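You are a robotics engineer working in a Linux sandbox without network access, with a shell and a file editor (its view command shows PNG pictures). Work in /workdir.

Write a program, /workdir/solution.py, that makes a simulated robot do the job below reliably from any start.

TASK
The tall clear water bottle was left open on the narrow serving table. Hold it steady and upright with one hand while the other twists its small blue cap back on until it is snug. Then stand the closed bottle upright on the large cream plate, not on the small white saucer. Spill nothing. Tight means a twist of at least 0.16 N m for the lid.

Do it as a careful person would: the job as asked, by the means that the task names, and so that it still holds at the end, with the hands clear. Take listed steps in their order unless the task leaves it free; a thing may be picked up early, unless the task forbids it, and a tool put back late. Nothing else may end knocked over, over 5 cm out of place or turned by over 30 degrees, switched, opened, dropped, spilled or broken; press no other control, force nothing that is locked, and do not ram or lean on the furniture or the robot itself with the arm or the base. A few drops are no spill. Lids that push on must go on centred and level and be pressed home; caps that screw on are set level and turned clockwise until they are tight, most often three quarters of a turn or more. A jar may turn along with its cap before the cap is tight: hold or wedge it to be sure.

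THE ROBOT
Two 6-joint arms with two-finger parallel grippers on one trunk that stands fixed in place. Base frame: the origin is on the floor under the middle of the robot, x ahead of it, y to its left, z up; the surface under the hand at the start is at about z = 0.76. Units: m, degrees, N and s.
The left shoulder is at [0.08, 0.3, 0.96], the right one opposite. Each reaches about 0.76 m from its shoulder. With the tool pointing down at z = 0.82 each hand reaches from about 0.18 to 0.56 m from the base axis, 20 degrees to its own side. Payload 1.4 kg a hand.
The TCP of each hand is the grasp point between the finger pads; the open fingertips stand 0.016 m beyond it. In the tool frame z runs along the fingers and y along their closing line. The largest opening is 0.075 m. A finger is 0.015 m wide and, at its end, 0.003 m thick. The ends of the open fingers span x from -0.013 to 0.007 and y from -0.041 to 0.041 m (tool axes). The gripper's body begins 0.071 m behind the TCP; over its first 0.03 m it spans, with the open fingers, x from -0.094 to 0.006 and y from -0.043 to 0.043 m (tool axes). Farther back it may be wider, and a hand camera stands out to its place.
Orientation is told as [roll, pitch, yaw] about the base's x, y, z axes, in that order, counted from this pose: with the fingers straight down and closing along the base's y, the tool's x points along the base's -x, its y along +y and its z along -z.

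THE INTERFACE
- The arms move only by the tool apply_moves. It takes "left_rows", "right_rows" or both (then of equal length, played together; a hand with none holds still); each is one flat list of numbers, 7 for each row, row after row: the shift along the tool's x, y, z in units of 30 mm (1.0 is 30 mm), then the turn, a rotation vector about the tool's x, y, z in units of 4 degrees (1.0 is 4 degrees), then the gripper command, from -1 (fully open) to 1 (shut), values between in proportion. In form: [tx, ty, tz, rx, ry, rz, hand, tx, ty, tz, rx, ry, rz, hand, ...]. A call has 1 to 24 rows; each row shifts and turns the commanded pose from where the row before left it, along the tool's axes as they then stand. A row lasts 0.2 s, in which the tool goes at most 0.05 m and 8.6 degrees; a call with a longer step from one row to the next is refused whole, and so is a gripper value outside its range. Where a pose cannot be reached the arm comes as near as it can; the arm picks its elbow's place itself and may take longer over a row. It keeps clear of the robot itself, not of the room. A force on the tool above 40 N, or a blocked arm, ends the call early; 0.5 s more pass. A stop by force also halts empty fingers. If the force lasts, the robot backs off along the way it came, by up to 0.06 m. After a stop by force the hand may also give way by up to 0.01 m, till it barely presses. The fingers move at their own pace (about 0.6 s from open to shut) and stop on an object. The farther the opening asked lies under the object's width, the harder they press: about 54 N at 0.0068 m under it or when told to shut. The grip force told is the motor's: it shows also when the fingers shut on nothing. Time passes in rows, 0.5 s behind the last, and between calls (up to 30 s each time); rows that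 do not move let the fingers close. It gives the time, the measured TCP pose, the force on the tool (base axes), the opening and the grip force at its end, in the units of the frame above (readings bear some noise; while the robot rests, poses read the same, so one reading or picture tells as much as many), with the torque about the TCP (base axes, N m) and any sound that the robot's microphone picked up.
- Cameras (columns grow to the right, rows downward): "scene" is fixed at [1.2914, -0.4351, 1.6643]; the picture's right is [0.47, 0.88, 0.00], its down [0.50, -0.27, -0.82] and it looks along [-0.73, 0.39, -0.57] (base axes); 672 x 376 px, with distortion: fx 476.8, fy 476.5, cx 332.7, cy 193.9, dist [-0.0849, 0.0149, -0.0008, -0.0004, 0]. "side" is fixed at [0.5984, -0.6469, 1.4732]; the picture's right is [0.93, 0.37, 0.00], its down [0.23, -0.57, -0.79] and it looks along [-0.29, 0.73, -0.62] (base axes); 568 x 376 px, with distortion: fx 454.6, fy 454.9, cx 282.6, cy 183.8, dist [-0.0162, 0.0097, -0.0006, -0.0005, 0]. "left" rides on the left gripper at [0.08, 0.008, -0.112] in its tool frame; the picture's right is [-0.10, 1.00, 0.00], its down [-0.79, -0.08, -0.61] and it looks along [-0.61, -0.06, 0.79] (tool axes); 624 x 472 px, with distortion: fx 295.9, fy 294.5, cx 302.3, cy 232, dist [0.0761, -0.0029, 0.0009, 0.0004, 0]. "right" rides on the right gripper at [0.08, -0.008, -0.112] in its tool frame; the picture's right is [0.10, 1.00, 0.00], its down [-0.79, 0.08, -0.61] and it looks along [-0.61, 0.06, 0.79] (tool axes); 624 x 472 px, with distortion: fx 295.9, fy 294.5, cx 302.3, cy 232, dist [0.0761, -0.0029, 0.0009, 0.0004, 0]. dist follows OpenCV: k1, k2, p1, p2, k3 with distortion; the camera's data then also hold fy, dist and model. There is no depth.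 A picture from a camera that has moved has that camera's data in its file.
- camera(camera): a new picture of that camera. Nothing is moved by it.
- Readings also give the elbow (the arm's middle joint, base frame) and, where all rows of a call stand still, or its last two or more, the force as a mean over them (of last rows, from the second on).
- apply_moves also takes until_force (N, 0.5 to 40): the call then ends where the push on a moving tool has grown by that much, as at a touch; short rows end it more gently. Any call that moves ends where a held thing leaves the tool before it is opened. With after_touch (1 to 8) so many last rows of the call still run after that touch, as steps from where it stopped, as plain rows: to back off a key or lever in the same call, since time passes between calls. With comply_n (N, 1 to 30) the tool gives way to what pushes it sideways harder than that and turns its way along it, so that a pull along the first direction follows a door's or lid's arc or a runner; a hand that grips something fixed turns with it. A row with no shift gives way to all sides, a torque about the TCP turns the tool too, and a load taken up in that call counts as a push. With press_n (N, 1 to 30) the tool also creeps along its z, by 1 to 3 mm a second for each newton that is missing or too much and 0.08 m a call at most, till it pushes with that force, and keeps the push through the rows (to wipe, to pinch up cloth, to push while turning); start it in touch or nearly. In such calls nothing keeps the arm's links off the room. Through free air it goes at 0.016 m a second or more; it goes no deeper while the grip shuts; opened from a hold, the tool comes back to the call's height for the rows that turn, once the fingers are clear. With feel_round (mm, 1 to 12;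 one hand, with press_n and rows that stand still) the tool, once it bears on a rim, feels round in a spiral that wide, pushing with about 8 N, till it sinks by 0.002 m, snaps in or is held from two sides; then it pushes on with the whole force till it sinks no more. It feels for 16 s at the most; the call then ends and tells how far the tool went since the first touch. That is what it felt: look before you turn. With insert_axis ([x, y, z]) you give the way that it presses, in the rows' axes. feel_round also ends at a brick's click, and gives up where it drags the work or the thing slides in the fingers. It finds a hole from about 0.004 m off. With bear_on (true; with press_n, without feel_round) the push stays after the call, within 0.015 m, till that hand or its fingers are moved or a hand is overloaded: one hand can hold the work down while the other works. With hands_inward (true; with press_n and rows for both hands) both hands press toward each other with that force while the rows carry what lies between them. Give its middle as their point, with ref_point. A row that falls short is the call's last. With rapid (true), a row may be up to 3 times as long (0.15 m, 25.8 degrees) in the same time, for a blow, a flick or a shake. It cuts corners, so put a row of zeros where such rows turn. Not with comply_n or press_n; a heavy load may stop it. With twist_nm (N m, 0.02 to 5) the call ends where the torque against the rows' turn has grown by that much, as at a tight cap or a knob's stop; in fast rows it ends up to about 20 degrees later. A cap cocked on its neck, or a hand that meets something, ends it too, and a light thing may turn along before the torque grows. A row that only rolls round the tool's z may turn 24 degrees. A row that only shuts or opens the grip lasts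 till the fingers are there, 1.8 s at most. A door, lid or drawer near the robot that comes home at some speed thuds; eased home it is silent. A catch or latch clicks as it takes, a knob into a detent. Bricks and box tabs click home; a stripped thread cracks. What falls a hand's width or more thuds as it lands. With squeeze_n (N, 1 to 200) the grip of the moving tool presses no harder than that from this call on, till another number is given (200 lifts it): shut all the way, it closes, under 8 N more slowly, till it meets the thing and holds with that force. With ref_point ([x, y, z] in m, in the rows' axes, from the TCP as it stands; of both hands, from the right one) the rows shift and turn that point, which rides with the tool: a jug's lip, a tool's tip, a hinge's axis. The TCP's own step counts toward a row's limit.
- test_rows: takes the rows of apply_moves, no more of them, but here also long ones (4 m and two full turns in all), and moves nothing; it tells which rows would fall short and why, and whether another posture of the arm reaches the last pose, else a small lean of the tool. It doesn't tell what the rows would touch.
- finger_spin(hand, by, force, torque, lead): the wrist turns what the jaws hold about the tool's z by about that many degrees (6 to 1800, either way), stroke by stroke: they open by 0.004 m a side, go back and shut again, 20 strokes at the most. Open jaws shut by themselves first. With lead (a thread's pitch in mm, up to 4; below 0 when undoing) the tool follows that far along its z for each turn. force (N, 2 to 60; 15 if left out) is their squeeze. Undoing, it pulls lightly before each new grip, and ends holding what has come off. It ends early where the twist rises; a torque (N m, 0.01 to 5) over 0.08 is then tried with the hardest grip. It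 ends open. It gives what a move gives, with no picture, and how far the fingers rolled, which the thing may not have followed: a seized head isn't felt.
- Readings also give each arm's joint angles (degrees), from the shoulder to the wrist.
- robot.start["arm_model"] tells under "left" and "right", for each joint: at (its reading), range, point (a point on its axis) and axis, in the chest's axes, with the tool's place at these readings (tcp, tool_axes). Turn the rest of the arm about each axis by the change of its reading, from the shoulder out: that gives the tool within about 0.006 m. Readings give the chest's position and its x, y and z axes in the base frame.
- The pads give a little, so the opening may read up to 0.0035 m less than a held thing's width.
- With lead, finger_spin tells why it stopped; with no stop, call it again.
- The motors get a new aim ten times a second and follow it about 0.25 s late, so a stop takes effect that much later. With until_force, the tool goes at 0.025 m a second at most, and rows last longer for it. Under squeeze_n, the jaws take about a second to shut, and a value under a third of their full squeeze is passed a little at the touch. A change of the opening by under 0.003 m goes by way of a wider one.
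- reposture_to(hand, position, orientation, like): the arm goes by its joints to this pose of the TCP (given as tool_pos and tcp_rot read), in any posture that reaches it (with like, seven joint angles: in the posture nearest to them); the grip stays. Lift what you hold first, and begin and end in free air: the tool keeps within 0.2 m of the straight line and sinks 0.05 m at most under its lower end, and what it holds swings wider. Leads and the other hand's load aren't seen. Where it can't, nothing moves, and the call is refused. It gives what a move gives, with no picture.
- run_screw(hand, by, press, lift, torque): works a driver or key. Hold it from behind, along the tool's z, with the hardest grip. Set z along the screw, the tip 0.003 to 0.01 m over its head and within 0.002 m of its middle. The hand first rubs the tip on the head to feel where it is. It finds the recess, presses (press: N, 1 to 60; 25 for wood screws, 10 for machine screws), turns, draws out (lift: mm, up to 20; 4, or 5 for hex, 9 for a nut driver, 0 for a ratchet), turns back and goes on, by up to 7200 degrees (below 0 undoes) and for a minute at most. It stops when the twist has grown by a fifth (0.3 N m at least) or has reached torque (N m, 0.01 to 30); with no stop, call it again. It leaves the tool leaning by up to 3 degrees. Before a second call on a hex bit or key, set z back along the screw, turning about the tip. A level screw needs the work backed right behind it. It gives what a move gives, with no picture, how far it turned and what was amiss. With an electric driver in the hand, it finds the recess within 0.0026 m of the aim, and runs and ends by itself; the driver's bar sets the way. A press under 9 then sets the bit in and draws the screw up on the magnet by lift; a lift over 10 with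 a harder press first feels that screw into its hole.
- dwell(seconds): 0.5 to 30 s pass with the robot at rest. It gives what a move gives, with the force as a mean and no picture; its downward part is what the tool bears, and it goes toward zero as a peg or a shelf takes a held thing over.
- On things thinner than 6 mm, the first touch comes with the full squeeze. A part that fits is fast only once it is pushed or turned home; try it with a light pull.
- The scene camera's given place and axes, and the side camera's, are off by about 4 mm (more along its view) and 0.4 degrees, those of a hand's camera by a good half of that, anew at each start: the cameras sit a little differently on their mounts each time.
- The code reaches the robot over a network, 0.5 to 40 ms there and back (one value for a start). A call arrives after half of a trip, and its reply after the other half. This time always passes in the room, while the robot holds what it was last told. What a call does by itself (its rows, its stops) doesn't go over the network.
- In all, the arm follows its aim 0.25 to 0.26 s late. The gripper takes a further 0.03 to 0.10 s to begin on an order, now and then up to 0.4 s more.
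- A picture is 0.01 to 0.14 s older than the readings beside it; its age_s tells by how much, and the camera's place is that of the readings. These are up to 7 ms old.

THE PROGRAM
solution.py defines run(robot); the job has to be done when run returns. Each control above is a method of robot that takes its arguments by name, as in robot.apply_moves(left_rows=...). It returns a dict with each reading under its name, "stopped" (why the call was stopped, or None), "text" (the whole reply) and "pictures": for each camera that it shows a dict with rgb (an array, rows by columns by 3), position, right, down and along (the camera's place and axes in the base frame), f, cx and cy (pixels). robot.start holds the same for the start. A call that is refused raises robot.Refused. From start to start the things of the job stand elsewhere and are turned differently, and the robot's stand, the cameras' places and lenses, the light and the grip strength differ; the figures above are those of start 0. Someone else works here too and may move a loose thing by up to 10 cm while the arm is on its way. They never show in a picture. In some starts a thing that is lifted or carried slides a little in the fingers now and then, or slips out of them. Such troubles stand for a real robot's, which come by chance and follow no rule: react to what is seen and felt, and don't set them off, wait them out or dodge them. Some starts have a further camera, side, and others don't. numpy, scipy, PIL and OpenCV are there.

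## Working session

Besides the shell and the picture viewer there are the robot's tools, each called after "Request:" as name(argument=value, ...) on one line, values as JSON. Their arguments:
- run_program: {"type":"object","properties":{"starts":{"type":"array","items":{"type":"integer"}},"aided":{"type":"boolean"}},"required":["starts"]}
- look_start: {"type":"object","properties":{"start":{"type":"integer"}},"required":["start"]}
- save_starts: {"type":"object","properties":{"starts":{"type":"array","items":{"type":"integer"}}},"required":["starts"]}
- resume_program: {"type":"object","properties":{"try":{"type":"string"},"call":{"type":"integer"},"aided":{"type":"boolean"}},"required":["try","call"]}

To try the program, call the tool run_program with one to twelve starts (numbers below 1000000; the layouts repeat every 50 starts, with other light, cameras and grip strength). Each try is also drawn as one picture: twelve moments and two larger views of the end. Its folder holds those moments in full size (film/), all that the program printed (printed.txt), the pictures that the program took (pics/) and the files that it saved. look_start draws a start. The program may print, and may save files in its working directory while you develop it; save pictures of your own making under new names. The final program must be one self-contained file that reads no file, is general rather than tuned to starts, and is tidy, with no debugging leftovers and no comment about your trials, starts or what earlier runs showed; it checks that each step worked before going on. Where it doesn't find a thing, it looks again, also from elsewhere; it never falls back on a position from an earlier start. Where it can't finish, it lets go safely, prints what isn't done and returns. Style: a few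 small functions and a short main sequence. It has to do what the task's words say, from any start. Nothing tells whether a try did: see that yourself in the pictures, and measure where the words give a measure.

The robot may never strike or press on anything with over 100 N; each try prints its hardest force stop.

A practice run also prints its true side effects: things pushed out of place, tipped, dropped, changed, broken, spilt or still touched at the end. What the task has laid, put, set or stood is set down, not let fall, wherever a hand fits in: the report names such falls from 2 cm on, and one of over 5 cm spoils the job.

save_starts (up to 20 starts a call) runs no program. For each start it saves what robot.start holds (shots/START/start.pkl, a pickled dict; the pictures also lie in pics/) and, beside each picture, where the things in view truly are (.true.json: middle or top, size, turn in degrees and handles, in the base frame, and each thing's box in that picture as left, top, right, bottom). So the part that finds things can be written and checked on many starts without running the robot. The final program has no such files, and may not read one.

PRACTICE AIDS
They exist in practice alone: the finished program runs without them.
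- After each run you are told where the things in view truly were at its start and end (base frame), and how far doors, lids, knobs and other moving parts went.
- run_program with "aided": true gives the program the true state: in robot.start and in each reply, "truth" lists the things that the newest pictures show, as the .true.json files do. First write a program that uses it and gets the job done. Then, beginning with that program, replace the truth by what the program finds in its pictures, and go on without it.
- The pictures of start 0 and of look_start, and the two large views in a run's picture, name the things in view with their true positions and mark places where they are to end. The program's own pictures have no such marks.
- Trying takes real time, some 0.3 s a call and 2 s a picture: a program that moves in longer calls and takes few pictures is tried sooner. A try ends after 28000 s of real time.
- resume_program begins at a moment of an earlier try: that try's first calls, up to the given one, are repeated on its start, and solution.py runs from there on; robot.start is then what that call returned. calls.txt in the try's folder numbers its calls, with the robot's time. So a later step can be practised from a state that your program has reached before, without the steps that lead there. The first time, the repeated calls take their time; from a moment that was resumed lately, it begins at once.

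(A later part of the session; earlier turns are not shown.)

Request:
run_program(starts=[12024,12046,12013,12049,12021,12041,12000,12005,12009,12017,12033,12038])

```text
start 12024: the program ran to its end; ended at 293 s after 303 calls; force stops 0; side effects: none; picture: runs/108_start12024/film.png
truly, at the start (base frame, m): water bottle middle [0.575, 0.04, 0.866], turned 93.0 degrees; side plate middle [0.364, 0.363, 0.77], turned 55.0 degrees; cloth napkin middle [0.724, 0.369, 0.768]; lid middle [0.669, -0.061, 0.766], turned -45.0 degrees; paper tissue middle [0.498, 0.655, 0.763]
truly, at the end (base frame, m): water bottle middle [0.356, 0.358, 0.873], turned 179.0 degrees; side plate middle [0.364, 0.363, 0.77], turned 55.0 degrees; lid middle [0.356, 0.358, 0.976], turned 147.0 degrees
The cap is tight after 275 degrees, with 0.54 N m at the wrist.
Done: the closed bottle stands on the plate.

start 12046: the program ran to its end; ended at 279 s after 260 calls; force stops 0; side effects: none; picture: runs/108_start12046/film.png
truly, at the start (base frame, m): water bottle middle [0.467, 0.014, 0.866], turned -110.0 degrees; side plate middle [0.124, 0.58, 0.77], turned -2.0 degrees; lid middle [0.617, 0.062, 0.766], turned -45.0 degrees; cloth napkin middle [0.759, 0.405, 0.768]; paper tissue middle [0.533, 0.69, 0.763]
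truly, at the end (base frame, m): water bottle middle [0.131, 0.573, 0.873], turned 48.0 degrees; side plate middle [0.124, 0.58, 0.77], turned -2.0 degrees; lid middle [0.131, 0.573, 0.976], turned -116.0 degrees
The cap is tight after 267 degrees, with 0.42 N m at the wrist.
Done: the closed bottle stands on the plate.

start 12013: the program ran to its end; ended at 310 s after 270 calls; force stops 0; side effects: none; picture: runs/108_start12013/film.png
truly, at the start (base frame, m): water bottle middle [0.29, 0.161, 0.866], turned 62.0 degrees; side plate middle [0.041, 0.595, 0.77], turned -178.0 degrees; lid middle [0.52, 0.088, 0.766], turned -45.0 degrees; cloth napkin middle [0.724, 0.369, 0.768]; paper tissue middle [0.498, 0.655, 0.763]
truly, at the end (base frame, m): water bottle middle [0.056, 0.591, 0.873], turned -117.0 degrees; side plate middle [0.041, 0.595, 0.77], turned -178.0 degrees; lid middle [0.056, 0.591, 0.976], turned -96.0 degrees
The cap is tight after 275 degrees, with 0.49 N m at the wrist.
Done: the closed bottle stands on the plate.

start 12049: the program ran to its end; ended at 383 s after 374 calls; force stops 0; side effects: none; picture: runs/108_start12049/film.png
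truly, at the start (base frame, m): water bottle middle [0.524, -0.267, 0.866], turned -38.0 degrees; side plate middle [0.569, 0.377, 0.77], turned -44.0 degrees; lid middle [0.63, -0.229, 0.766], turned -90.0 degrees
truly, at the end (base frame, m): water bottle middle [0.576, 0.368, 0.873], turned 26.0 degrees; side plate middle [0.569, 0.377, 0.77], turned -44.0 degrees; lid middle [0.576, 0.368, 0.976], turned 59.0 degrees
The cap is tight after 269 degrees, with 0.47 N m at the wrist.
Trouble: the bottle slipped in the hand
Done: the closed bottle stands on the plate.

start 12021: the program ran to its end; ended at 269 s after 251 calls; force stops 0; side effects: none; picture: runs/108_start12021/film.png
truly, at the start (base frame, m): water bottle middle [0.505, -0.244, 0.866], turned -79.0 degrees; side plate middle [0.669, 0.359, 0.77], turned 48.0 degrees; lid middle [0.63, -0.28, 0.766], turned -90.0 degrees
truly, at the end (base frame, m): water bottle middle [0.674, 0.349, 0.873], turned -23.0 degrees; side plate middle [0.669, 0.359, 0.77], turned 48.0 degrees; lid middle [0.674, 0.349, 0.976], turned 63.0 degrees
The cap is tight after 268 degrees, with 0.60 N m at the wrist.
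Done: the closed bottle stands on the plate.

start 12041: the program ran to its end; ended at 210 s after 186 calls; force stops 0; side effects: none; picture: runs/108_start12041/film.png
truly, at the start (base frame, m): water bottle middle [0.421, -0.32, 0.866], turned 132.0 degrees; side plate middle [0.465, 0.063, 0.77], turned -4.0 degrees; lid middle [0.48, -0.435, 0.766], turned -90.0 degrees
truly, at the end (base frame, m): water bottle middle [0.472, 0.066, 0.873], turned 164.0 degrees; side plate middle [0.465, 0.063, 0.77], turned -4.0 degrees; lid middle [0.472, 0.066, 0.976], turned 50.0 degrees
The cap is tight after 268 degrees, with 0.62 N m at the wrist.
Done: the closed bottle stands on the plate.

start 12000: the program ran to its end; ended at 213 s after 199 calls; force stops 0; side effects: none; picture: runs/108_start12000/film.png
truly, at the start (base frame, m): water bottle middle [0.449, -0.039, 0.866], turned -11.0 degrees; side plate middle [0.448, 0.275, 0.77], turned -150.0 degrees; lid middle [0.48, -0.221, 0.766], turned -90.0 degrees; cloth napkin middle [0.823, -0.251, 0.768]
truly, at the end (base frame, m): water bottle middle [0.448, 0.266, 0.873], turned 58.0 degrees; side plate middle [0.448, 0.275, 0.77], turned -150.0 degrees; lid middle [0.448, 0.266, 0.976], turned 96.0 degrees
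The cap is tight after 267 degrees, with 0.42 N m at the wrist.
Done: the closed bottle stands on the plate.

start 12005: the program ran to its end; ended at 208 s after 186 calls; force stops 0; side effects: none; picture: runs/108_start12005/film.png
truly, at the start (base frame, m): water bottle middle [0.349, -0.174, 0.866], turned -25.0 degrees; side plate middle [0.471, 0.247, 0.77], turned -7.0 degrees; lid middle [0.409, -0.29, 0.766], turned -90.0 degrees
truly, at the end (base frame, m): water bottle middle [0.472, 0.245, 0.873], turned 40.0 degrees; side plate middle [0.471, 0.247, 0.77], turned -7.0 degrees; lid middle [0.472, 0.245, 0.976], turned 94.0 degrees
The cap is tight after 273 degrees, with 0.51 N m at the wrist.
Done: the closed bottle stands on the plate.

start 12009: the program ran to its end; ended at 200 s after 177 calls; force stops 0; side effects: none; picture: runs/108_start12009/film.png
truly, at the start (base frame, m): water bottle middle [0.435, -0.035, 0.866], turned -164.0 degrees; side plate middle [0.533, 0.281, 0.77], turned 113.0 degrees; lid middle [0.53, -0.243, 0.766], turned -90.0 degrees
truly, at the end (base frame, m): water bottle middle [0.546, 0.28, 0.873], turned -125.0 degrees; side plate middle [0.533, 0.281, 0.77], turned 113.0 degrees; lid middle [0.546, 0.28, 0.976], turned 68.0 degrees
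The cap is tight after 271 degrees, with 0.48 N m at the wrist.
Done: the closed bottle stands on the plate.

start 12017: the program ran to its end; ended at 257 s after 248 calls; force stops 0; side effects: none; picture: runs/108_start12017/film.png
truly, at the start (base frame, m): water bottle middle [0.486, -0.031, 0.866], turned 135.0 degrees; side plate middle [0.571, 0.304, 0.77], turned -169.0 degrees; lid middle [0.58, -0.201, 0.766], turned -90.0 degrees
truly, at the end (base frame, m): water bottle middle [0.551, 0.313, 0.873], turned 170.0 degrees; side plate middle [0.571, 0.304, 0.77], turned -169.0 degrees; lid middle [0.551, 0.313, 0.976], turned 54.0 degrees
The cap is tight after 273 degrees, with 0.43 N m at the wrist.
Done: the closed bottle stands on the plate.

start 12033: the program ran to its end; ended at 238 s after 227 calls; force stops 0; side effects: none; picture: runs/108_start12033/film.png
truly, at the start (base frame, m): water bottle middle [0.528, -0.107, 0.866], turned -36.0 degrees; side plate middle [0.46, 0.39, 0.77], turned -77.0 degrees; lid middle [0.48, -0.204, 0.766], turned -90.0 degrees; cloth napkin middle [0.823, -0.251, 0.768]
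truly, at the end (base frame, m): water bottle middle [0.476, 0.394, 0.873], turned 32.0 degrees; side plate middle [0.46, 0.39, 0.77], turned -77.0 degrees; lid middle [0.476, 0.394, 0.976], turned 86.0 degrees
The cap is tight after 271 degrees, with 0.54 N m at the wrist.
Done: the closed bottle stands on the plate.

start 12038: the program ran to its end; ended at 215 s after 184 calls; force stops 0; side effects: none; picture: runs/108_start12038/film.png
truly, at the start (base frame, m): water bottle middle [0.433, -0.15, 0.866], turned -57.0 degrees; side plate middle [0.436, 0.168, 0.77], turned 101.0 degrees; lid middle [0.43, -0.364, 0.766], turned -90.0 degrees; cloth napkin middle [0.773, -0.201, 0.768]
truly, at the end (base frame, m): water bottle middle [0.464, 0.166, 0.873], turned -7.0 degrees; side plate middle [0.436, 0.168, 0.77], turned 101.0 degrees; lid middle [0.464, 0.166, 0.976], turned 87.0 degrees
The cap is tight after 266 degrees, with 0.43 N m at the wrist.
Done: the closed bottle stands on the plate.
```

View /workdir/runs/108_start12038/film.png

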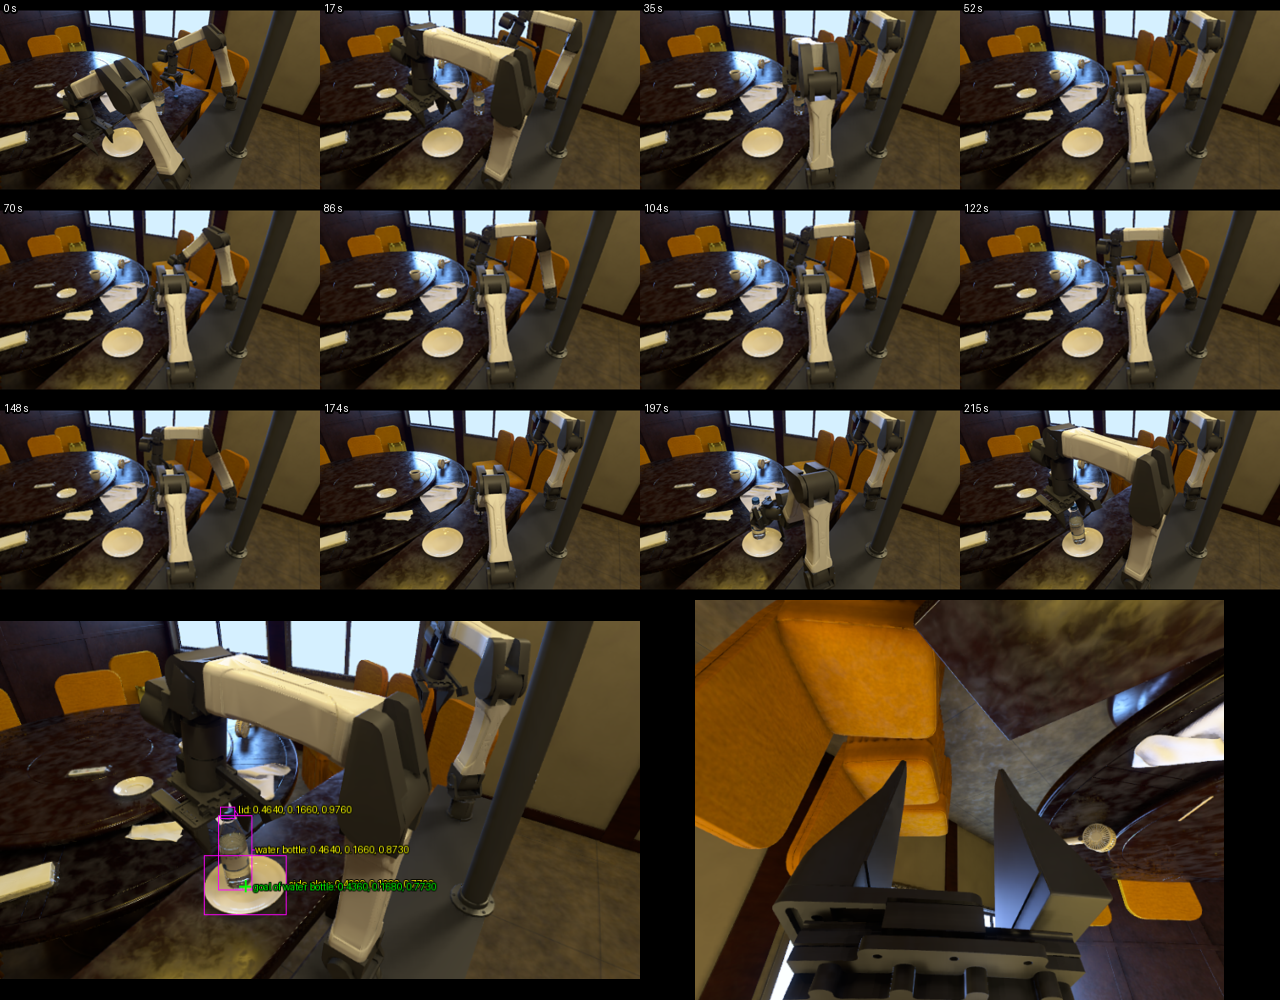

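Request:
run_program(starts=[12001,12002,12004,12007,12011,12015,12018,12022,12028,12032,12044,12048])

```text
start 12001: the program ran to its end; ended at 202 s after 174 calls; force stops 0; side effects: none; picture: runs/109_start12001/film.png
truly, at the start (base frame, m): water bottle middle [0.442, -0.275, 0.866], turned 6.0 degrees; side plate middle [0.414, 0.141, 0.77], turned 5.0 degrees; lid middle [0.438, -0.34, 0.766], turned -90.0 degrees
truly, at the end (base frame, m): water bottle middle [0.412, 0.143, 0.873], turned 66.0 degrees; side plate middle [0.414, 0.141, 0.77], turned 5.0 degrees; lid middle [0.412, 0.143, 0.976], turned 82.0 degrees
The cap is tight after 274 degrees, with 0.55 N m at the wrist.
Done: the closed bottle stands on the plate.

start 12002: the program ran to its end; ended at 269 s after 240 calls; force stops 0; side effects: none; picture: runs/109_start12002/film.png
truly, at the start (base frame, m): water bottle middle [0.504, -0.282, 0.866], turned 118.0 degrees; side plate middle [0.582, 0.335, 0.77], turned 47.0 degrees; lid middle [0.63, -0.293, 0.766], turned -90.0 degrees
truly, at the end (base frame, m): water bottle middle [0.598, 0.331, 0.873], turned 169.0 degrees; side plate middle [0.582, 0.335, 0.77], turned 47.0 degrees; lid middle [0.598, 0.331, 0.976], turned 64.0 degrees
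The cap is tight after 271 degrees, with 0.45 N m at the wrist.
Done: the closed bottle stands on the plate.

start 12004: the program ran to its end; ended at 273 s after 263 calls; force stops 0; side effects: none; picture: runs/109_start12004/film.png
truly, at the start (base frame, m): water bottle middle [0.545, -0.158, 0.866], turned -19.0 degrees; side plate middle [0.447, 0.268, 0.77], turned -80.0 degrees; lid middle [0.53, -0.246, 0.766], turned -90.0 degrees
truly, at the end (base frame, m): water bottle middle [0.454, 0.272, 0.873], turned 38.0 degrees; side plate middle [0.447, 0.268, 0.77], turned -80.0 degrees; lid middle [0.454, 0.272, 0.976], turned 77.0 degrees
Trouble: the bottle slipped in the hand
The cap is tight after 280 degrees, with 0.48 N m at the wrist.
Done: the closed bottle stands on the plate.

start 12007: the program ran to its end; ended at 221 s after 191 calls; force stops 0; side effects: none; picture: runs/109_start12007/film.png
truly, at the start (base frame, m): water bottle middle [0.351, -0.138, 0.866], turned -115.0 degrees; side plate middle [0.511, 0.396, 0.77], turned 1.0 degrees; lid middle [0.48, -0.284, 0.766], turned -90.0 degrees; cloth napkin middle [0.823, -0.251, 0.768]
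truly, at the end (base frame, m): water bottle middle [0.513, 0.386, 0.873], turned -44.0 degrees; side plate middle [0.511, 0.396, 0.77], turned 1.0 degrees; lid middle [0.513, 0.386, 0.976], turned 98.0 degrees
The cap is tight after 273 degrees, with 0.47 N m at the wrist.
Done: the closed bottle stands on the plate.

start 12011: the program ran to its end; ended at 279 s after 254 calls; force stops 0; side effects: none; picture: runs/109_start12011/film.png
truly, at the start (base frame, m): water bottle middle [0.51, -0.323, 0.866], turned -159.0 degrees; side plate middle [0.524, 0.272, 0.77], turned 148.0 degrees; lid middle [0.601, -0.39, 0.766], turned -90.0 degrees
truly, at the end (base frame, m): water bottle middle [0.521, 0.267, 0.873], turned -123.0 degrees; side plate middle [0.524, 0.272, 0.77], turned 148.0 degrees; lid middle [0.521, 0.267, 0.976], turned 72.0 degrees
The cap is tight after 274 degrees, with 0.64 N m at the wrist.
Done: the closed bottle stands on the plate.

start 12015: the program ran to its end; ended at 273 s after 250 calls; force stops 0; side effects: none; picture: runs/109_start12015/film.png
truly, at the start (base frame, m): water bottle middle [0.502, -0.116, 0.866], turned -45.0 degrees; side plate middle [0.446, 0.283, 0.77], turned -88.0 degrees; lid middle [0.53, -0.349, 0.766], turned -90.0 degrees
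truly, at the end (base frame, m): water bottle middle [0.46, 0.281, 0.873], turned 24.0 degrees; side plate middle [0.446, 0.283, 0.77], turned -88.0 degrees; lid middle [0.46, 0.281, 0.976], turned 99.0 degrees
The cap is tight after 282 degrees, with 0.44 N m at the wrist.
Done: the closed bottle stands on the plate.

start 12018: the program ran to its end; ended at 277 s after 258 calls; force stops 0; side effects: none; picture: runs/109_start12018/film.png
truly, at the start (base frame, m): water bottle middle [0.532, -0.336, 0.866], turned 174.0 degrees; side plate middle [0.576, 0.184, 0.77], turned 154.0 degrees; lid middle [0.48, -0.483, 0.766], turned -90.0 degrees
truly, at the end (base frame, m): water bottle middle [0.57, 0.176, 0.873], turned -130.0 degrees; side plate middle [0.576, 0.184, 0.77], turned 154.0 degrees; lid middle [0.57, 0.176, 0.976], turned 75.0 degrees
The cap is tight after 270 degrees, with 0.61 N m at the wrist.
Done: the closed bottle stands on the plate.

start 12022: the program ran to its end; ended at 253 s after 253 calls; force stops 0; side effects: none; picture: runs/109_start12022/film.png
truly, at the start (base frame, m): water bottle middle [0.51, 0.033, 0.866], turned -123.0 degrees; side plate middle [0.495, 0.46, 0.77], turned -11.0 degrees; lid middle [0.48, -0.155, 0.766], turned -90.0 degrees
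truly, at the end (base frame, m): water bottle middle [0.502, 0.461, 0.873], turned -83.0 degrees; side plate middle [0.495, 0.46, 0.77], turned -11.0 degrees; lid middle [0.502, 0.461, 0.976], turned 58.0 degrees
The cap is tight after 274 degrees, with 0.54 N m at the wrist.
Done: the closed bottle stands on the plate.

start 12028: the program ran to its end; ended at 385 s after 336 calls; force stops 0; side effects: none; picture: runs/109_start12028/film.png
truly, at the start (base frame, m): water bottle middle [0.543, -0.504, 0.866], turned 117.0 degrees; side plate middle [0.457, 0.17, 0.77], turned -24.0 degrees; lid middle [0.48, -0.587, 0.766], turned -90.0 degrees
truly, at the end (base frame, m): water bottle middle [0.46, 0.191, 0.873], turned -133.0 degrees; side plate middle [0.457, 0.17, 0.77], turned -24.0 degrees; lid middle [0.46, 0.191, 0.976], turned 112.0 degrees
Trouble: the bottle slipped in the hand
The cap is tight after 276 degrees, with 0.47 N m at the wrist.
Trouble: the bottle slipped in the hand
Done: the closed bottle stands on the plate.

start 12032: the program ran to its end; ended at 189 s after 171 calls; force stops 0; side effects: none; picture: runs/109_start12032/film.png
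truly, at the start (base frame, m): water bottle middle [0.406, -0.194, 0.866], turned 73.0 degrees; side plate middle [0.403, 0.287, 0.77], turned 99.0 degrees; lid middle [0.446, -0.34, 0.766], turned -90.0 degrees; cloth napkin middle [0.823, -0.251, 0.768]
truly, at the end (base frame, m): water bottle middle [0.403, 0.278, 0.873], turned 170.0 degrees; side plate middle [0.403, 0.287, 0.77], turned 99.0 degrees; lid middle [0.403, 0.278, 0.976], turned 118.0 degrees
The cap is tight after 275 degrees, with 0.46 N m at the wrist.
Done: the closed bottle stands on the plate.

start 12044: the program ran to its end; ended at 258 s after 229 calls; force stops 0; side effects: none; picture: runs/109_start12044/film.png
truly, at the start (base frame, m): water bottle middle [0.345, -0.586, 0.866], turned -7.0 degrees; side plate middle [0.395, 0.091, 0.77], turned -115.0 degrees; lid middle [0.43, -0.539, 0.766], turned -90.0 degrees
truly, at the end (base frame, m): water bottle middle [0.388, 0.093, 0.873], turned 75.0 degrees; side plate middle [0.395, 0.091, 0.77], turned -115.0 degrees; lid middle [0.388, 0.093, 0.976], turned 55.0 degrees
The cap is tight after 273 degrees, with 0.45 N m at the wrist.
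Done: the closed bottle stands on the plate.

start 12048: the program ran to its end; ended at 446 s after 419 calls; force stops 0; side effects: none; picture: runs/109_start12048/film.png
truly, at the start (base frame, m): water bottle middle [0.529, -0.364, 0.866], turned -20.0 degrees; side plate middle [0.547, 0.19, 0.77], turned -74.0 degrees; lid middle [0.53, -0.56, 0.766], turned -90.0 degrees
truly, at the end (base frame, m): water bottle middle [0.559, 0.191, 0.873], turned 31.0 degrees; side plate middle [0.547, 0.19, 0.77], turned -74.0 degrees; lid middle [0.559, 0.191, 0.976], turned 76.0 degrees
Trouble: the bottle slipped in the hand
Trouble: the bottle has slid down in the hand
The cap is tight after 274 degrees, with 0.43 N m at the wrist.
Trouble: the bottle slipped in the hand
Done: the closed bottle stands on the plate.
```

```bash
cd /workdir; cmp solution.py dev/final_v8.py && echo same; grep -n "#" solution.py | cut -c1-170; grep -n "open(\|pickle\|import " solution.py
```

```text
same
20:# ---------------------------------------------------------------- geometry
59:# ---------------------------------------------------------------- moving
138:                self.limits[0, 2] = min(self.limits[0, 2] + 4, 50)  # with the elbow near straight, friction reads as force
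200:# ---------------------------------------------------------------- seeing
201:# A pose is (x, y, z, lean_x, lean_y): the foot of a round thing and the slant of its axis.
202:# Pixels and picture directions are complex numbers, column + 1j * row.
428:# ---------------------------------------------------------------- finding
478:# ---------------------------------------------------------------- the bottle
639:# ---------------------------------------------------------------- the cap
778:        if stalls >= (1 if arm.pos[2] < rim + 0.002 else 2):  # above the known rim, a single stall may be friction
869:        if abs((grip - arm.pos) @ rot[:, 1]) > 0.007:  # a fingertip would come down on the cap's top
873:    if arm.gap < 0.03:  # only the very tips are on the cap, or they have missed it
880:# ---------------------------------------------------------------- the job
887:        self.left.sense = -1  # until the cap is tight, the left hand prefers headings that leave the right camera's view free
2:from contextlib import suppress
3:from functools import lru_cache
5:import cv2
6:import numpy as np
7:from scipy.optimize import least_squares
8:from scipy.spatial.transform import Rotation
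342:def neck_open(view, poses, blur):
361:    return 0.4 * cap_held(view, cap, blur) + 0.6 * neck_open(view, cap - offset, blur)
366:    return 0.4 * cap_held(view, poses, blur) + 0.6 * neck_open(view, poses + [0, 0, SEAT_DEPTH, 0, 0], blur)
```

Request:
run_program(starts=[12003,12006,12008,12010,12012,12014,12016,12019,12020,12023,12025,12026])

```text
start 12003: the program ran to its end; ended at 257 s after 229 calls; force stops 0; side effects: none; picture: runs/110_start12003/film.png
truly, at the start (base frame, m): water bottle middle [0.526, -0.334, 0.866], turned -32.0 degrees; side plate middle [0.442, 0.163, 0.77], turned 81.0 degrees; lid middle [0.48, -0.46, 0.766], turned -90.0 degrees
truly, at the end (base frame, m): water bottle middle [0.459, 0.177, 0.873], turned 59.0 degrees; side plate middle [0.442, 0.163, 0.77], turned 82.0 degrees; lid middle [0.459, 0.177, 0.976], turned 59.0 degrees
The cap is tight after 312 degrees, with 0.43 N m at the wrist.
Done: the closed bottle stands on the plate.

start 12006: the program ran to its end; ended at 232 s after 211 calls; force stops 0; side effects: none; picture: runs/110_start12006/film.png
truly, at the start (base frame, m): water bottle middle [0.504, -0.232, 0.866], turned -104.0 degrees; side plate middle [0.603, 0.249, 0.77], turned 142.0 degrees; lid middle [0.63, -0.267, 0.766], turned -90.0 degrees
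truly, at the end (base frame, m): water bottle middle [0.599, 0.247, 0.873], turned -59.0 degrees; side plate middle [0.603, 0.249, 0.77], turned 142.0 degrees; lid middle [0.599, 0.247, 0.976], turned 55.0 degrees
The cap is tight after 268 degrees, with 0.62 N m at the wrist.
Done: the closed bottle stands on the plate.

start 12008: the program ran to its end; ended at 245 s after 239 calls; force stops 0; side effects: none; picture: runs/110_start12008/film.png
truly, at the start (base frame, m): water bottle middle [0.487, -0.011, 0.866], turned 119.0 degrees; side plate middle [0.412, 0.409, 0.77], turned -75.0 degrees; lid middle [0.48, -0.195, 0.766], turned -90.0 degrees; cloth napkin middle [0.823, -0.251, 0.768]
truly, at the end (base frame, m): water bottle middle [0.41, 0.409, 0.873], turned -158.0 degrees; side plate middle [0.412, 0.409, 0.77], turned -75.0 degrees; lid middle [0.41, 0.409, 0.976], turned 104.0 degrees
The cap is tight after 269 degrees, with 0.62 N m at the wrist.
Done: the closed bottle stands on the plate.

start 12010: the program ran to its end; ended at 228 s after 203 calls; force stops 0; side effects: none; picture: runs/110_start12010/film.png
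truly, at the start (base frame, m): water bottle middle [0.425, -0.112, 0.866], turned 140.0 degrees; side plate middle [0.531, 0.149, 0.77], turned -124.0 degrees; lid middle [0.52, -0.34, 0.766], turned -90.0 degrees; cloth napkin middle [0.823, -0.251, 0.768]
truly, at the end (base frame, m): water bottle middle [0.534, 0.151, 0.873], turned 175.0 degrees; side plate middle [0.531, 0.149, 0.77], turned -124.0 degrees; lid middle [0.534, 0.151, 0.976], turned 69.0 degrees
The cap is tight after 266 degrees, with 0.42 N m at the wrist.
Done: the closed bottle stands on the plate.

start 12012: the program ran to its end; ended at 267 s after 238 calls; force stops 0; side effects: none; picture: runs/110_start12012/film.png
truly, at the start (base frame, m): water bottle middle [0.46, -0.382, 0.866], turned 78.0 degrees; side plate middle [0.538, 0.247, 0.77], turned 93.0 degrees; lid middle [0.48, -0.466, 0.766], turned -90.0 degrees
truly, at the end (base frame, m): water bottle middle [0.564, 0.234, 0.873], turned 130.0 degrees; side plate middle [0.538, 0.247, 0.77], turned 93.0 degrees; lid middle [0.564, 0.234, 0.976], turned 76.0 degrees
The cap is tight after 276 degrees, with 0.46 N m at the wrist.
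Done: the closed bottle stands on the plate.

start 12014: the program ran to its end; ended at 198 s after 175 calls; force stops 0; side effects: none; picture: runs/110_start12014/film.png
truly, at the start (base frame, m): water bottle middle [0.401, -0.205, 0.866], turned -147.0 degrees; side plate middle [0.495, 0.259, 0.77], turned 47.0 degrees; lid middle [0.48, -0.345, 0.766], turned -90.0 degrees
truly, at the end (base frame, m): water bottle middle [0.5, 0.258, 0.873], turned -96.0 degrees; side plate middle [0.495, 0.259, 0.77], turned 47.0 degrees; lid middle [0.5, 0.258, 0.976], turned 73.0 degrees
The cap is tight after 272 degrees, with 0.55 N m at the wrist.
Done: the closed bottle stands on the plate.

start 12016: the program ran to its end; ended at 272 s after 239 calls; force stops 0; side effects: none; picture: runs/110_start12016/film.png
truly, at the start (base frame, m): water bottle middle [0.409, -0.434, 0.866], turned -38.0 degrees; side plate middle [0.55, 0.225, 0.77], turned -83.0 degrees; lid middle [0.53, -0.494, 0.766], turned -90.0 degrees
truly, at the end (base frame, m): water bottle middle [0.55, 0.226, 0.873], turned 39.0 degrees; side plate middle [0.55, 0.225, 0.77], turned -83.0 degrees; lid middle [0.55, 0.226, 0.976], turned 78.0 degrees
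The cap is tight after 273 degrees, with 0.46 N m at the wrist.
Done: the closed bottle stands on the plate.

start 12019: the program ran to its end; ended at 204 s after 180 calls; force stops 0; side effects: none; picture: runs/110_start12019/film.png
truly, at the start (base frame, m): water bottle middle [0.377, -0.164, 0.866], turned -88.0 degrees; side plate middle [0.471, 0.284, 0.77], turned 33.0 degrees; lid middle [0.48, -0.3, 0.766], turned -90.0 degrees; cloth napkin middle [0.823, -0.301, 0.768]
truly, at the end (base frame, m): water bottle middle [0.479, 0.285, 0.873], turned -19.0 degrees; side plate middle [0.471, 0.284, 0.77], turned 33.0 degrees; lid middle [0.479, 0.285, 0.976], turned 92.0 degrees
The cap is tight after 273 degrees, with 0.59 N m at the wrist.
Done: the closed bottle stands on the plate.

start 12020: the program ran to its end; ended at 202 s after 177 calls; force stops 0; side effects: none; picture: runs/110_start12020/film.png
truly, at the start (base frame, m): water bottle middle [0.404, -0.115, 0.866], turned -135.0 degrees; side plate middle [0.526, 0.293, 0.77], turned -79.0 degrees; lid middle [0.48, -0.251, 0.766], turned -90.0 degrees; cloth napkin middle [0.823, -0.251, 0.768]
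truly, at the end (base frame, m): water bottle middle [0.529, 0.285, 0.873], turned -85.0 degrees; side plate middle [0.526, 0.293, 0.77], turned -79.0 degrees; lid middle [0.529, 0.285, 0.976], turned 71.0 degrees
The cap is tight after 282 degrees, with 0.53 N m at the wrist.
Done: the closed bottle stands on the plate.

start 12023: the program ran to its end; ended at 210 s after 201 calls; force stops 0; side effects: none; picture: runs/110_start12023/film.png
truly, at the start (base frame, m): water bottle middle [0.449, -0.122, 0.866], turned 168.0 degrees; side plate middle [0.491, 0.292, 0.77], turned 6.0 degrees; lid middle [0.541, -0.34, 0.766], turned -90.0 degrees; cloth napkin middle [0.823, -0.251, 0.768]
truly, at the end (base frame, m): water bottle middle [0.483, 0.286, 0.873], turned -145.0 degrees; side plate middle [0.491, 0.292, 0.77], turned 6.0 degrees; lid middle [0.483, 0.286, 0.976], turned 77.0 degrees
The cap is tight after 270 degrees, with 0.56 N m at the wrist.
Done: the closed bottle stands on the plate.

start 12025: the program ran to its end; ended at 262 s after 230 calls; force stops 0; side effects: none; picture: runs/110_start12025/film.png
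truly, at the start (base frame, m): water bottle middle [0.549, -0.29, 0.866], turned -70.0 degrees; side plate middle [0.41, 0.31, 0.77], turned -177.0 degrees; lid middle [0.48, -0.347, 0.766], turned -90.0 degrees
truly, at the end (base frame, m): water bottle middle [0.418, 0.317, 0.873], turned 61.0 degrees; side plate middle [0.41, 0.31, 0.77], turned -177.0 degrees; lid middle [0.418, 0.317, 0.976], turned 124.0 degrees
The cap is tight after 273 degrees, with 0.50 N m at the wrist.
Done: the closed bottle stands on the plate.

start 12026: the program ran to its end; ended at 246 s after 212 calls; force stops 0; side effects: none; picture: runs/110_start12026/film.png
truly, at the start (base frame, m): water bottle middle [0.37, -0.515, 0.866], turned -73.0 degrees; side plate middle [0.495, 0.108, 0.77], turned 55.0 degrees; lid middle [0.48, -0.567, 0.766], turned -90.0 degrees
truly, at the end (base frame, m): water bottle middle [0.488, 0.114, 0.873], turned 23.0 degrees; side plate middle [0.495, 0.108, 0.77], turned 55.0 degrees; lid middle [0.488, 0.114, 0.976], turned 89.0 degrees
The cap is tight after 263 degrees, with 0.42 N m at the wrist.
Done: the closed bottle stands on the plate.
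```

Request:
run_program(starts=[12027,12029,12030,12031,12034,12035,12036])

```text
start 12027: the program ran to its end; ended at 203 s after 178 calls; force stops 0; side effects: none; picture: runs/111_start12027/film.png
truly, at the start (base frame, m): water bottle middle [0.468, -0.13, 0.866], turned -60.0 degrees; side plate middle [0.545, 0.249, 0.77], turned -1.0 degrees; lid middle [0.55, -0.34, 0.766], turned -90.0 degrees; cloth napkin middle [0.823, -0.251, 0.768]
truly, at the end (base frame, m): water bottle middle [0.551, 0.252, 0.873], turned -20.0 degrees; side plate middle [0.545, 0.249, 0.77], turned -1.0 degrees; lid middle [0.551, 0.252, 0.976], turned 70.0 degrees
The cap is tight after 268 degrees, with 0.43 N m at the wrist.
Done: the closed bottle stands on the plate.

start 12029: the program ran to its end; ended at 222 s after 197 calls; force stops 0; side effects: none; picture: runs/111_start12029/film.png
truly, at the start (base frame, m): water bottle middle [0.47, -0.31, 0.866], turned -20.0 degrees; side plate middle [0.399, 0.143, 0.77], turned 176.0 degrees; lid middle [0.48, -0.446, 0.766], turned -90.0 degrees
truly, at the end (base frame, m): water bottle middle [0.405, 0.135, 0.873], turned -17.0 degrees; side plate middle [0.399, 0.143, 0.77], turned 176.0 degrees; lid middle [0.405, 0.135, 0.976], turned 39.0 degrees
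The cap is tight after 276 degrees, with 0.50 N m at the wrist.
Done: the closed bottle stands on the plate.

start 12030: the program ran to its end; ended at 219 s after 201 calls; force stops 0; side effects: none; picture: runs/111_start12030/film.png
truly, at the start (base frame, m): water bottle middle [0.529, -0.138, 0.866], turned -117.0 degrees; side plate middle [0.421, 0.246, 0.77], turned 117.0 degrees; lid middle [0.48, -0.307, 0.766], turned -90.0 degrees; cloth napkin middle [0.823, -0.251, 0.768]
truly, at the end (base frame, m): water bottle middle [0.423, 0.243, 0.873], turned -53.0 degrees; side plate middle [0.421, 0.246, 0.77], turned 117.0 degrees; lid middle [0.423, 0.243, 0.976], turned 103.0 degrees
The cap is tight after 268 degrees, with 0.44 N m at the wrist.
Done: the closed bottle stands on the plate.

start 12031: the program ran to its end; ended at 196 s after 174 calls; force stops 0; side effects: none; picture: runs/111_start12031/film.png
truly, at the start (base frame, m): water bottle middle [0.446, -0.137, 0.866], turned 19.0 degrees; side plate middle [0.605, 0.228, 0.77], turned -151.0 degrees; lid middle [0.58, -0.292, 0.766], turned -90.0 degrees
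truly, at the end (base frame, m): water bottle middle [0.616, 0.215, 0.873], turned 59.0 degrees; side plate middle [0.605, 0.228, 0.77], turned -151.0 degrees; lid middle [0.616, 0.215, 0.976], turned 62.0 degrees
The cap is tight after 275 degrees, with 0.56 N m at the wrist.
Done: the closed bottle stands on the plate.

start 12034: the program ran to its end; ended at 306 s after 293 calls; force stops 0; side effects: none; picture: runs/111_start12034/film.png
truly, at the start (base frame, m): water bottle middle [0.49, -0.083, 0.866], turned 107.0 degrees; side plate middle [0.528, 0.342, 0.77], turned -5.0 degrees; lid middle [0.48, -0.265, 0.766], turned -90.0 degrees; cloth napkin middle [0.823, -0.301, 0.768]
truly, at the end (base frame, m): water bottle middle [0.526, 0.34, 0.873], turned 153.0 degrees; side plate middle [0.528, 0.342, 0.77], turned -5.0 degrees; lid middle [0.526, 0.34, 0.976], turned 61.0 degrees
The cap is tight after 272 degrees, with 0.58 N m at the wrist.
Trouble: the bottle has slid down in the hand
Done: the closed bottle stands on the plate.

start 12035: the program ran to its end; ended at 215 s after 197 calls; force stops 0; side effects: none; picture: runs/111_start12035/film.png
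truly, at the start (base frame, m): water bottle middle [0.43, -0.157, 0.866], turned -107.0 degrees; side plate middle [0.448, 0.359, 0.77], turned 157.0 degrees; lid middle [0.409, -0.34, 0.766], turned -90.0 degrees; cloth napkin middle [0.823, -0.251, 0.768]
truly, at the end (base frame, m): water bottle middle [0.447, 0.355, 0.873], turned -17.0 degrees; side plate middle [0.448, 0.359, 0.77], turned 157.0 degrees; lid middle [0.447, 0.355, 0.976], turned 119.0 degrees
The cap is tight after 274 degrees, with 0.51 N m at the wrist.
Done: the closed bottle stands on the plate.

start 12036: the program ran to its end; ended at 234 s after 211 calls; force stops 0; side effects: none; picture: runs/111_start12036/film.png
truly, at the start (base frame, m): water bottle middle [0.471, -0.186, 0.866], turned -131.0 degrees; side plate middle [0.455, 0.28, 0.77], turned 145.0 degrees; lid middle [0.519, -0.34, 0.766], turned -90.0 degrees; cloth napkin middle [0.823, -0.251, 0.768]
truly, at the end (base frame, m): water bottle middle [0.453, 0.275, 0.873], turned -51.0 degrees; side plate middle [0.455, 0.28, 0.77], turned 145.0 degrees; lid middle [0.453, 0.275, 0.976], turned 102.0 degrees
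The cap is tight after 274 degrees, with 0.50 N m at the wrist.
Trouble: the bottle slipped in the hand
Done: the closed bottle stands on the plate.
```

Request:
run_program(starts=[12037,12039,12040,12042,12043,12045,12047])

```text
start 12037: the program ran to its end; ended at 223 s after 189 calls; force stops 0; side effects: none; picture: runs/112_start12037/film.png
truly, at the start (base frame, m): water bottle middle [0.388, -0.299, 0.866], turned 78.0 degrees; side plate middle [0.502, 0.114, 0.77], turned 162.0 degrees; lid middle [0.53, -0.497, 0.766], turned -90.0 degrees; cloth napkin middle [0.873, -0.251, 0.768]
truly, at the end (base frame, m): water bottle middle [0.504, 0.111, 0.873], turned 112.0 degrees; side plate middle [0.502, 0.114, 0.77], turned 162.0 degrees; lid middle [0.504, 0.111, 0.976], turned 70.0 degrees
The cap is tight after 271 degrees, with 0.45 N m at the wrist.
Done: the closed bottle stands on the plate.

start 12039: the program ran to its end; ended at 197 s after 179 calls; force stops 0; side effects: none; picture: runs/112_start12039/film.png
truly, at the start (base frame, m): water bottle middle [0.484, -0.123, 0.866], turned 55.0 degrees; side plate middle [0.442, 0.361, 0.77], turned 146.0 degrees; lid middle [0.547, -0.34, 0.766], turned -90.0 degrees; cloth napkin middle [0.823, -0.251, 0.768]
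truly, at the end (base frame, m): water bottle middle [0.442, 0.351, 0.873], turned 138.0 degrees; side plate middle [0.442, 0.361, 0.77], turned 146.0 degrees; lid middle [0.442, 0.351, 0.976], turned 116.0 degrees
The cap is tight after 265 degrees, with 0.42 N m at the wrist.
Done: the closed bottle stands on the plate.

start 12040: the program ran to its end; ended at 198 s after 180 calls; force stops 0; side effects: none; picture: runs/112_start12040/film.png
truly, at the start (base frame, m): water bottle middle [0.343, -0.111, 0.866], turned -53.0 degrees; side plate middle [0.469, 0.213, 0.77], turned 120.0 degrees; lid middle [0.48, -0.263, 0.766], turned -90.0 degrees; cloth napkin middle [0.823, -0.251, 0.768]
truly, at the end (base frame, m): water bottle middle [0.475, 0.207, 0.873], turned 19.0 degrees; side plate middle [0.469, 0.213, 0.77], turned 120.0 degrees; lid middle [0.475, 0.207, 0.976], turned 99.0 degrees
The cap is tight after 273 degrees, with 0.43 N m at the wrist.
Done: the closed bottle stands on the plate.

start 12042: the program ran to its end; ended at 250 s after 225 calls; force stops 0; side effects: none; picture: runs/112_start12042/film.png
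truly, at the start (base frame, m): water bottle middle [0.46, -0.292, 0.866], turned -130.0 degrees; side plate middle [0.389, 0.248, 0.77], turned -4.0 degrees; lid middle [0.43, -0.498, 0.766], turned -90.0 degrees
truly, at the end (base frame, m): water bottle middle [0.394, 0.263, 0.873], turned -6.0 degrees; side plate middle [0.389, 0.248, 0.77], turned -3.0 degrees; lid middle [0.394, 0.263, 0.976], turned 141.0 degrees
The cap is tight after 270 degrees, with 0.59 N m at the wrist.
Done: the closed bottle stands on the plate.

start 12043: the program ran to its end; ended at 230 s after 201 calls; force stops 0; side effects: none; picture: runs/112_start12043/film.png
truly, at the start (base frame, m): water bottle middle [0.474, -0.208, 0.866], turned -46.0 degrees; side plate middle [0.5, 0.191, 0.77], turned -59.0 degrees; lid middle [0.443, -0.34, 0.766], turned -90.0 degrees; cloth napkin middle [0.823, -0.251, 0.768]
truly, at the end (base frame, m): water bottle middle [0.49, 0.193, 0.873], turned 1.0 degrees; side plate middle [0.5, 0.191, 0.77], turned -59.0 degrees; lid middle [0.49, 0.193, 0.976], turned 47.0 degrees
The cap is tight after 297 degrees, with 0.42 N m at the wrist.
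Done: the closed bottle stands on the plate.

start 12045: the program ran to its end; ended at 213 s after 192 calls; force stops 0; side effects: none; picture: runs/112_start12045/film.png
truly, at the start (base frame, m): water bottle middle [0.392, -0.226, 0.866], turned -20.0 degrees; side plate middle [0.468, 0.324, 0.77], turned 161.0 degrees; lid middle [0.48, -0.244, 0.766], turned -90.0 degrees; cloth napkin middle [0.823, -0.301, 0.768]
truly, at the end (base frame, m): water bottle middle [0.476, 0.314, 0.873], turned 73.0 degrees; side plate middle [0.468, 0.324, 0.77], turned 161.0 degrees; lid middle [0.476, 0.314, 0.976], turned 104.0 degrees
The cap is tight after 275 degrees, with 0.50 N m at the wrist.
Done: the closed bottle stands on the plate.

start 12047: the program ran to its end; ended at 211 s after 207 calls; force stops 0; side effects: none; picture: runs/112_start12047/film.png
truly, at the start (base frame, m): water bottle middle [0.453, -0.025, 0.866], turned 49.0 degrees; side plate middle [0.457, 0.233, 0.77], turned -46.0 degrees; lid middle [0.48, -0.254, 0.766], turned -90.0 degrees; cloth napkin middle [0.823, -0.251, 0.768]
truly, at the end (base frame, m): water bottle middle [0.451, 0.228, 0.873], turned 108.0 degrees; side plate middle [0.457, 0.233, 0.77], turned -46.0 degrees; lid middle [0.451, 0.228, 0.976], turned 87.0 degrees
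The cap is tight after 270 degrees, with 0.43 N m at the wrist.
Done: the closed bottle stands on the plate.
```

```bash
cd /workdir; cmp solution.py dev/final_v8.py && cmp solution.py runs/112_start12047/solution.py && echo "final file is the tested one"; grep -l "^Done" runs/1{08,09,10,11,12}_*/printed.txt | wc -l; grep -c Trouble runs/1{08,09,10,11,12}_*/printed.txt | grep -v ":0"; cat runs/1{08,09,10,11,12}_*/printed.txt | grep Trouble | sort | uniq -c; cat runs/1{08,09,10,11,12}_*/printed.txt | grep -o "with 0\.[0-9]*" | sort | sed -n '1p;$p'
```

```text
final file is the tested one
50
runs/108_start12049/printed.txt:1
runs/109_start12004/printed.txt:1
runs/109_start12028/printed.txt:2
runs/109_start12048/printed.txt:3
runs/111_start12034/printed.txt:1
runs/111_start12036/printed.txt:1
      2 Trouble: the bottle has slid down in the hand
      7 Trouble: the bottle slipped in the hand
with 0.42
with 0.64
```

View /workdir/runs/109_start12048/film.png

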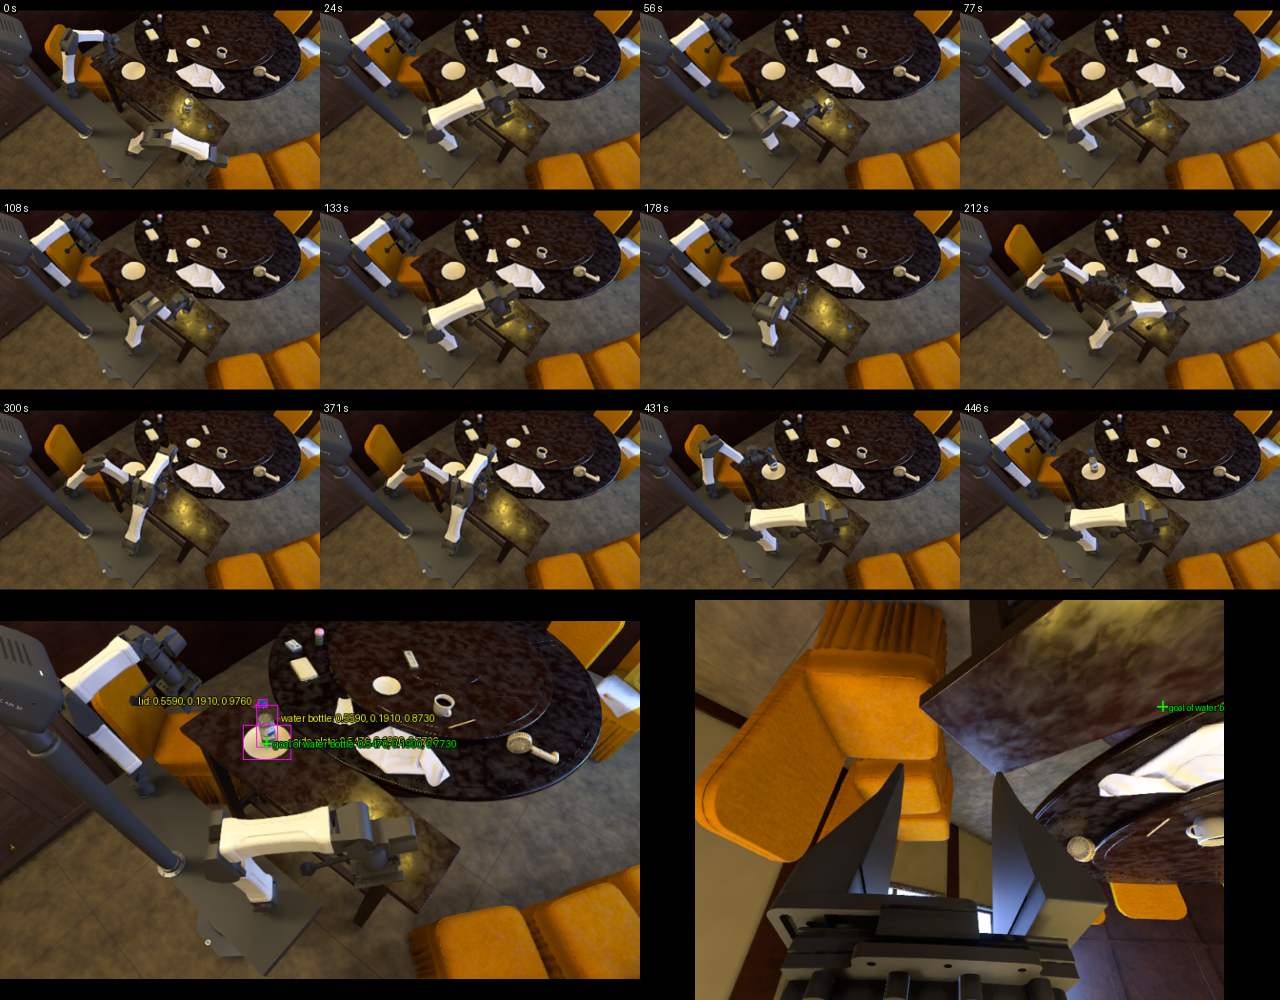

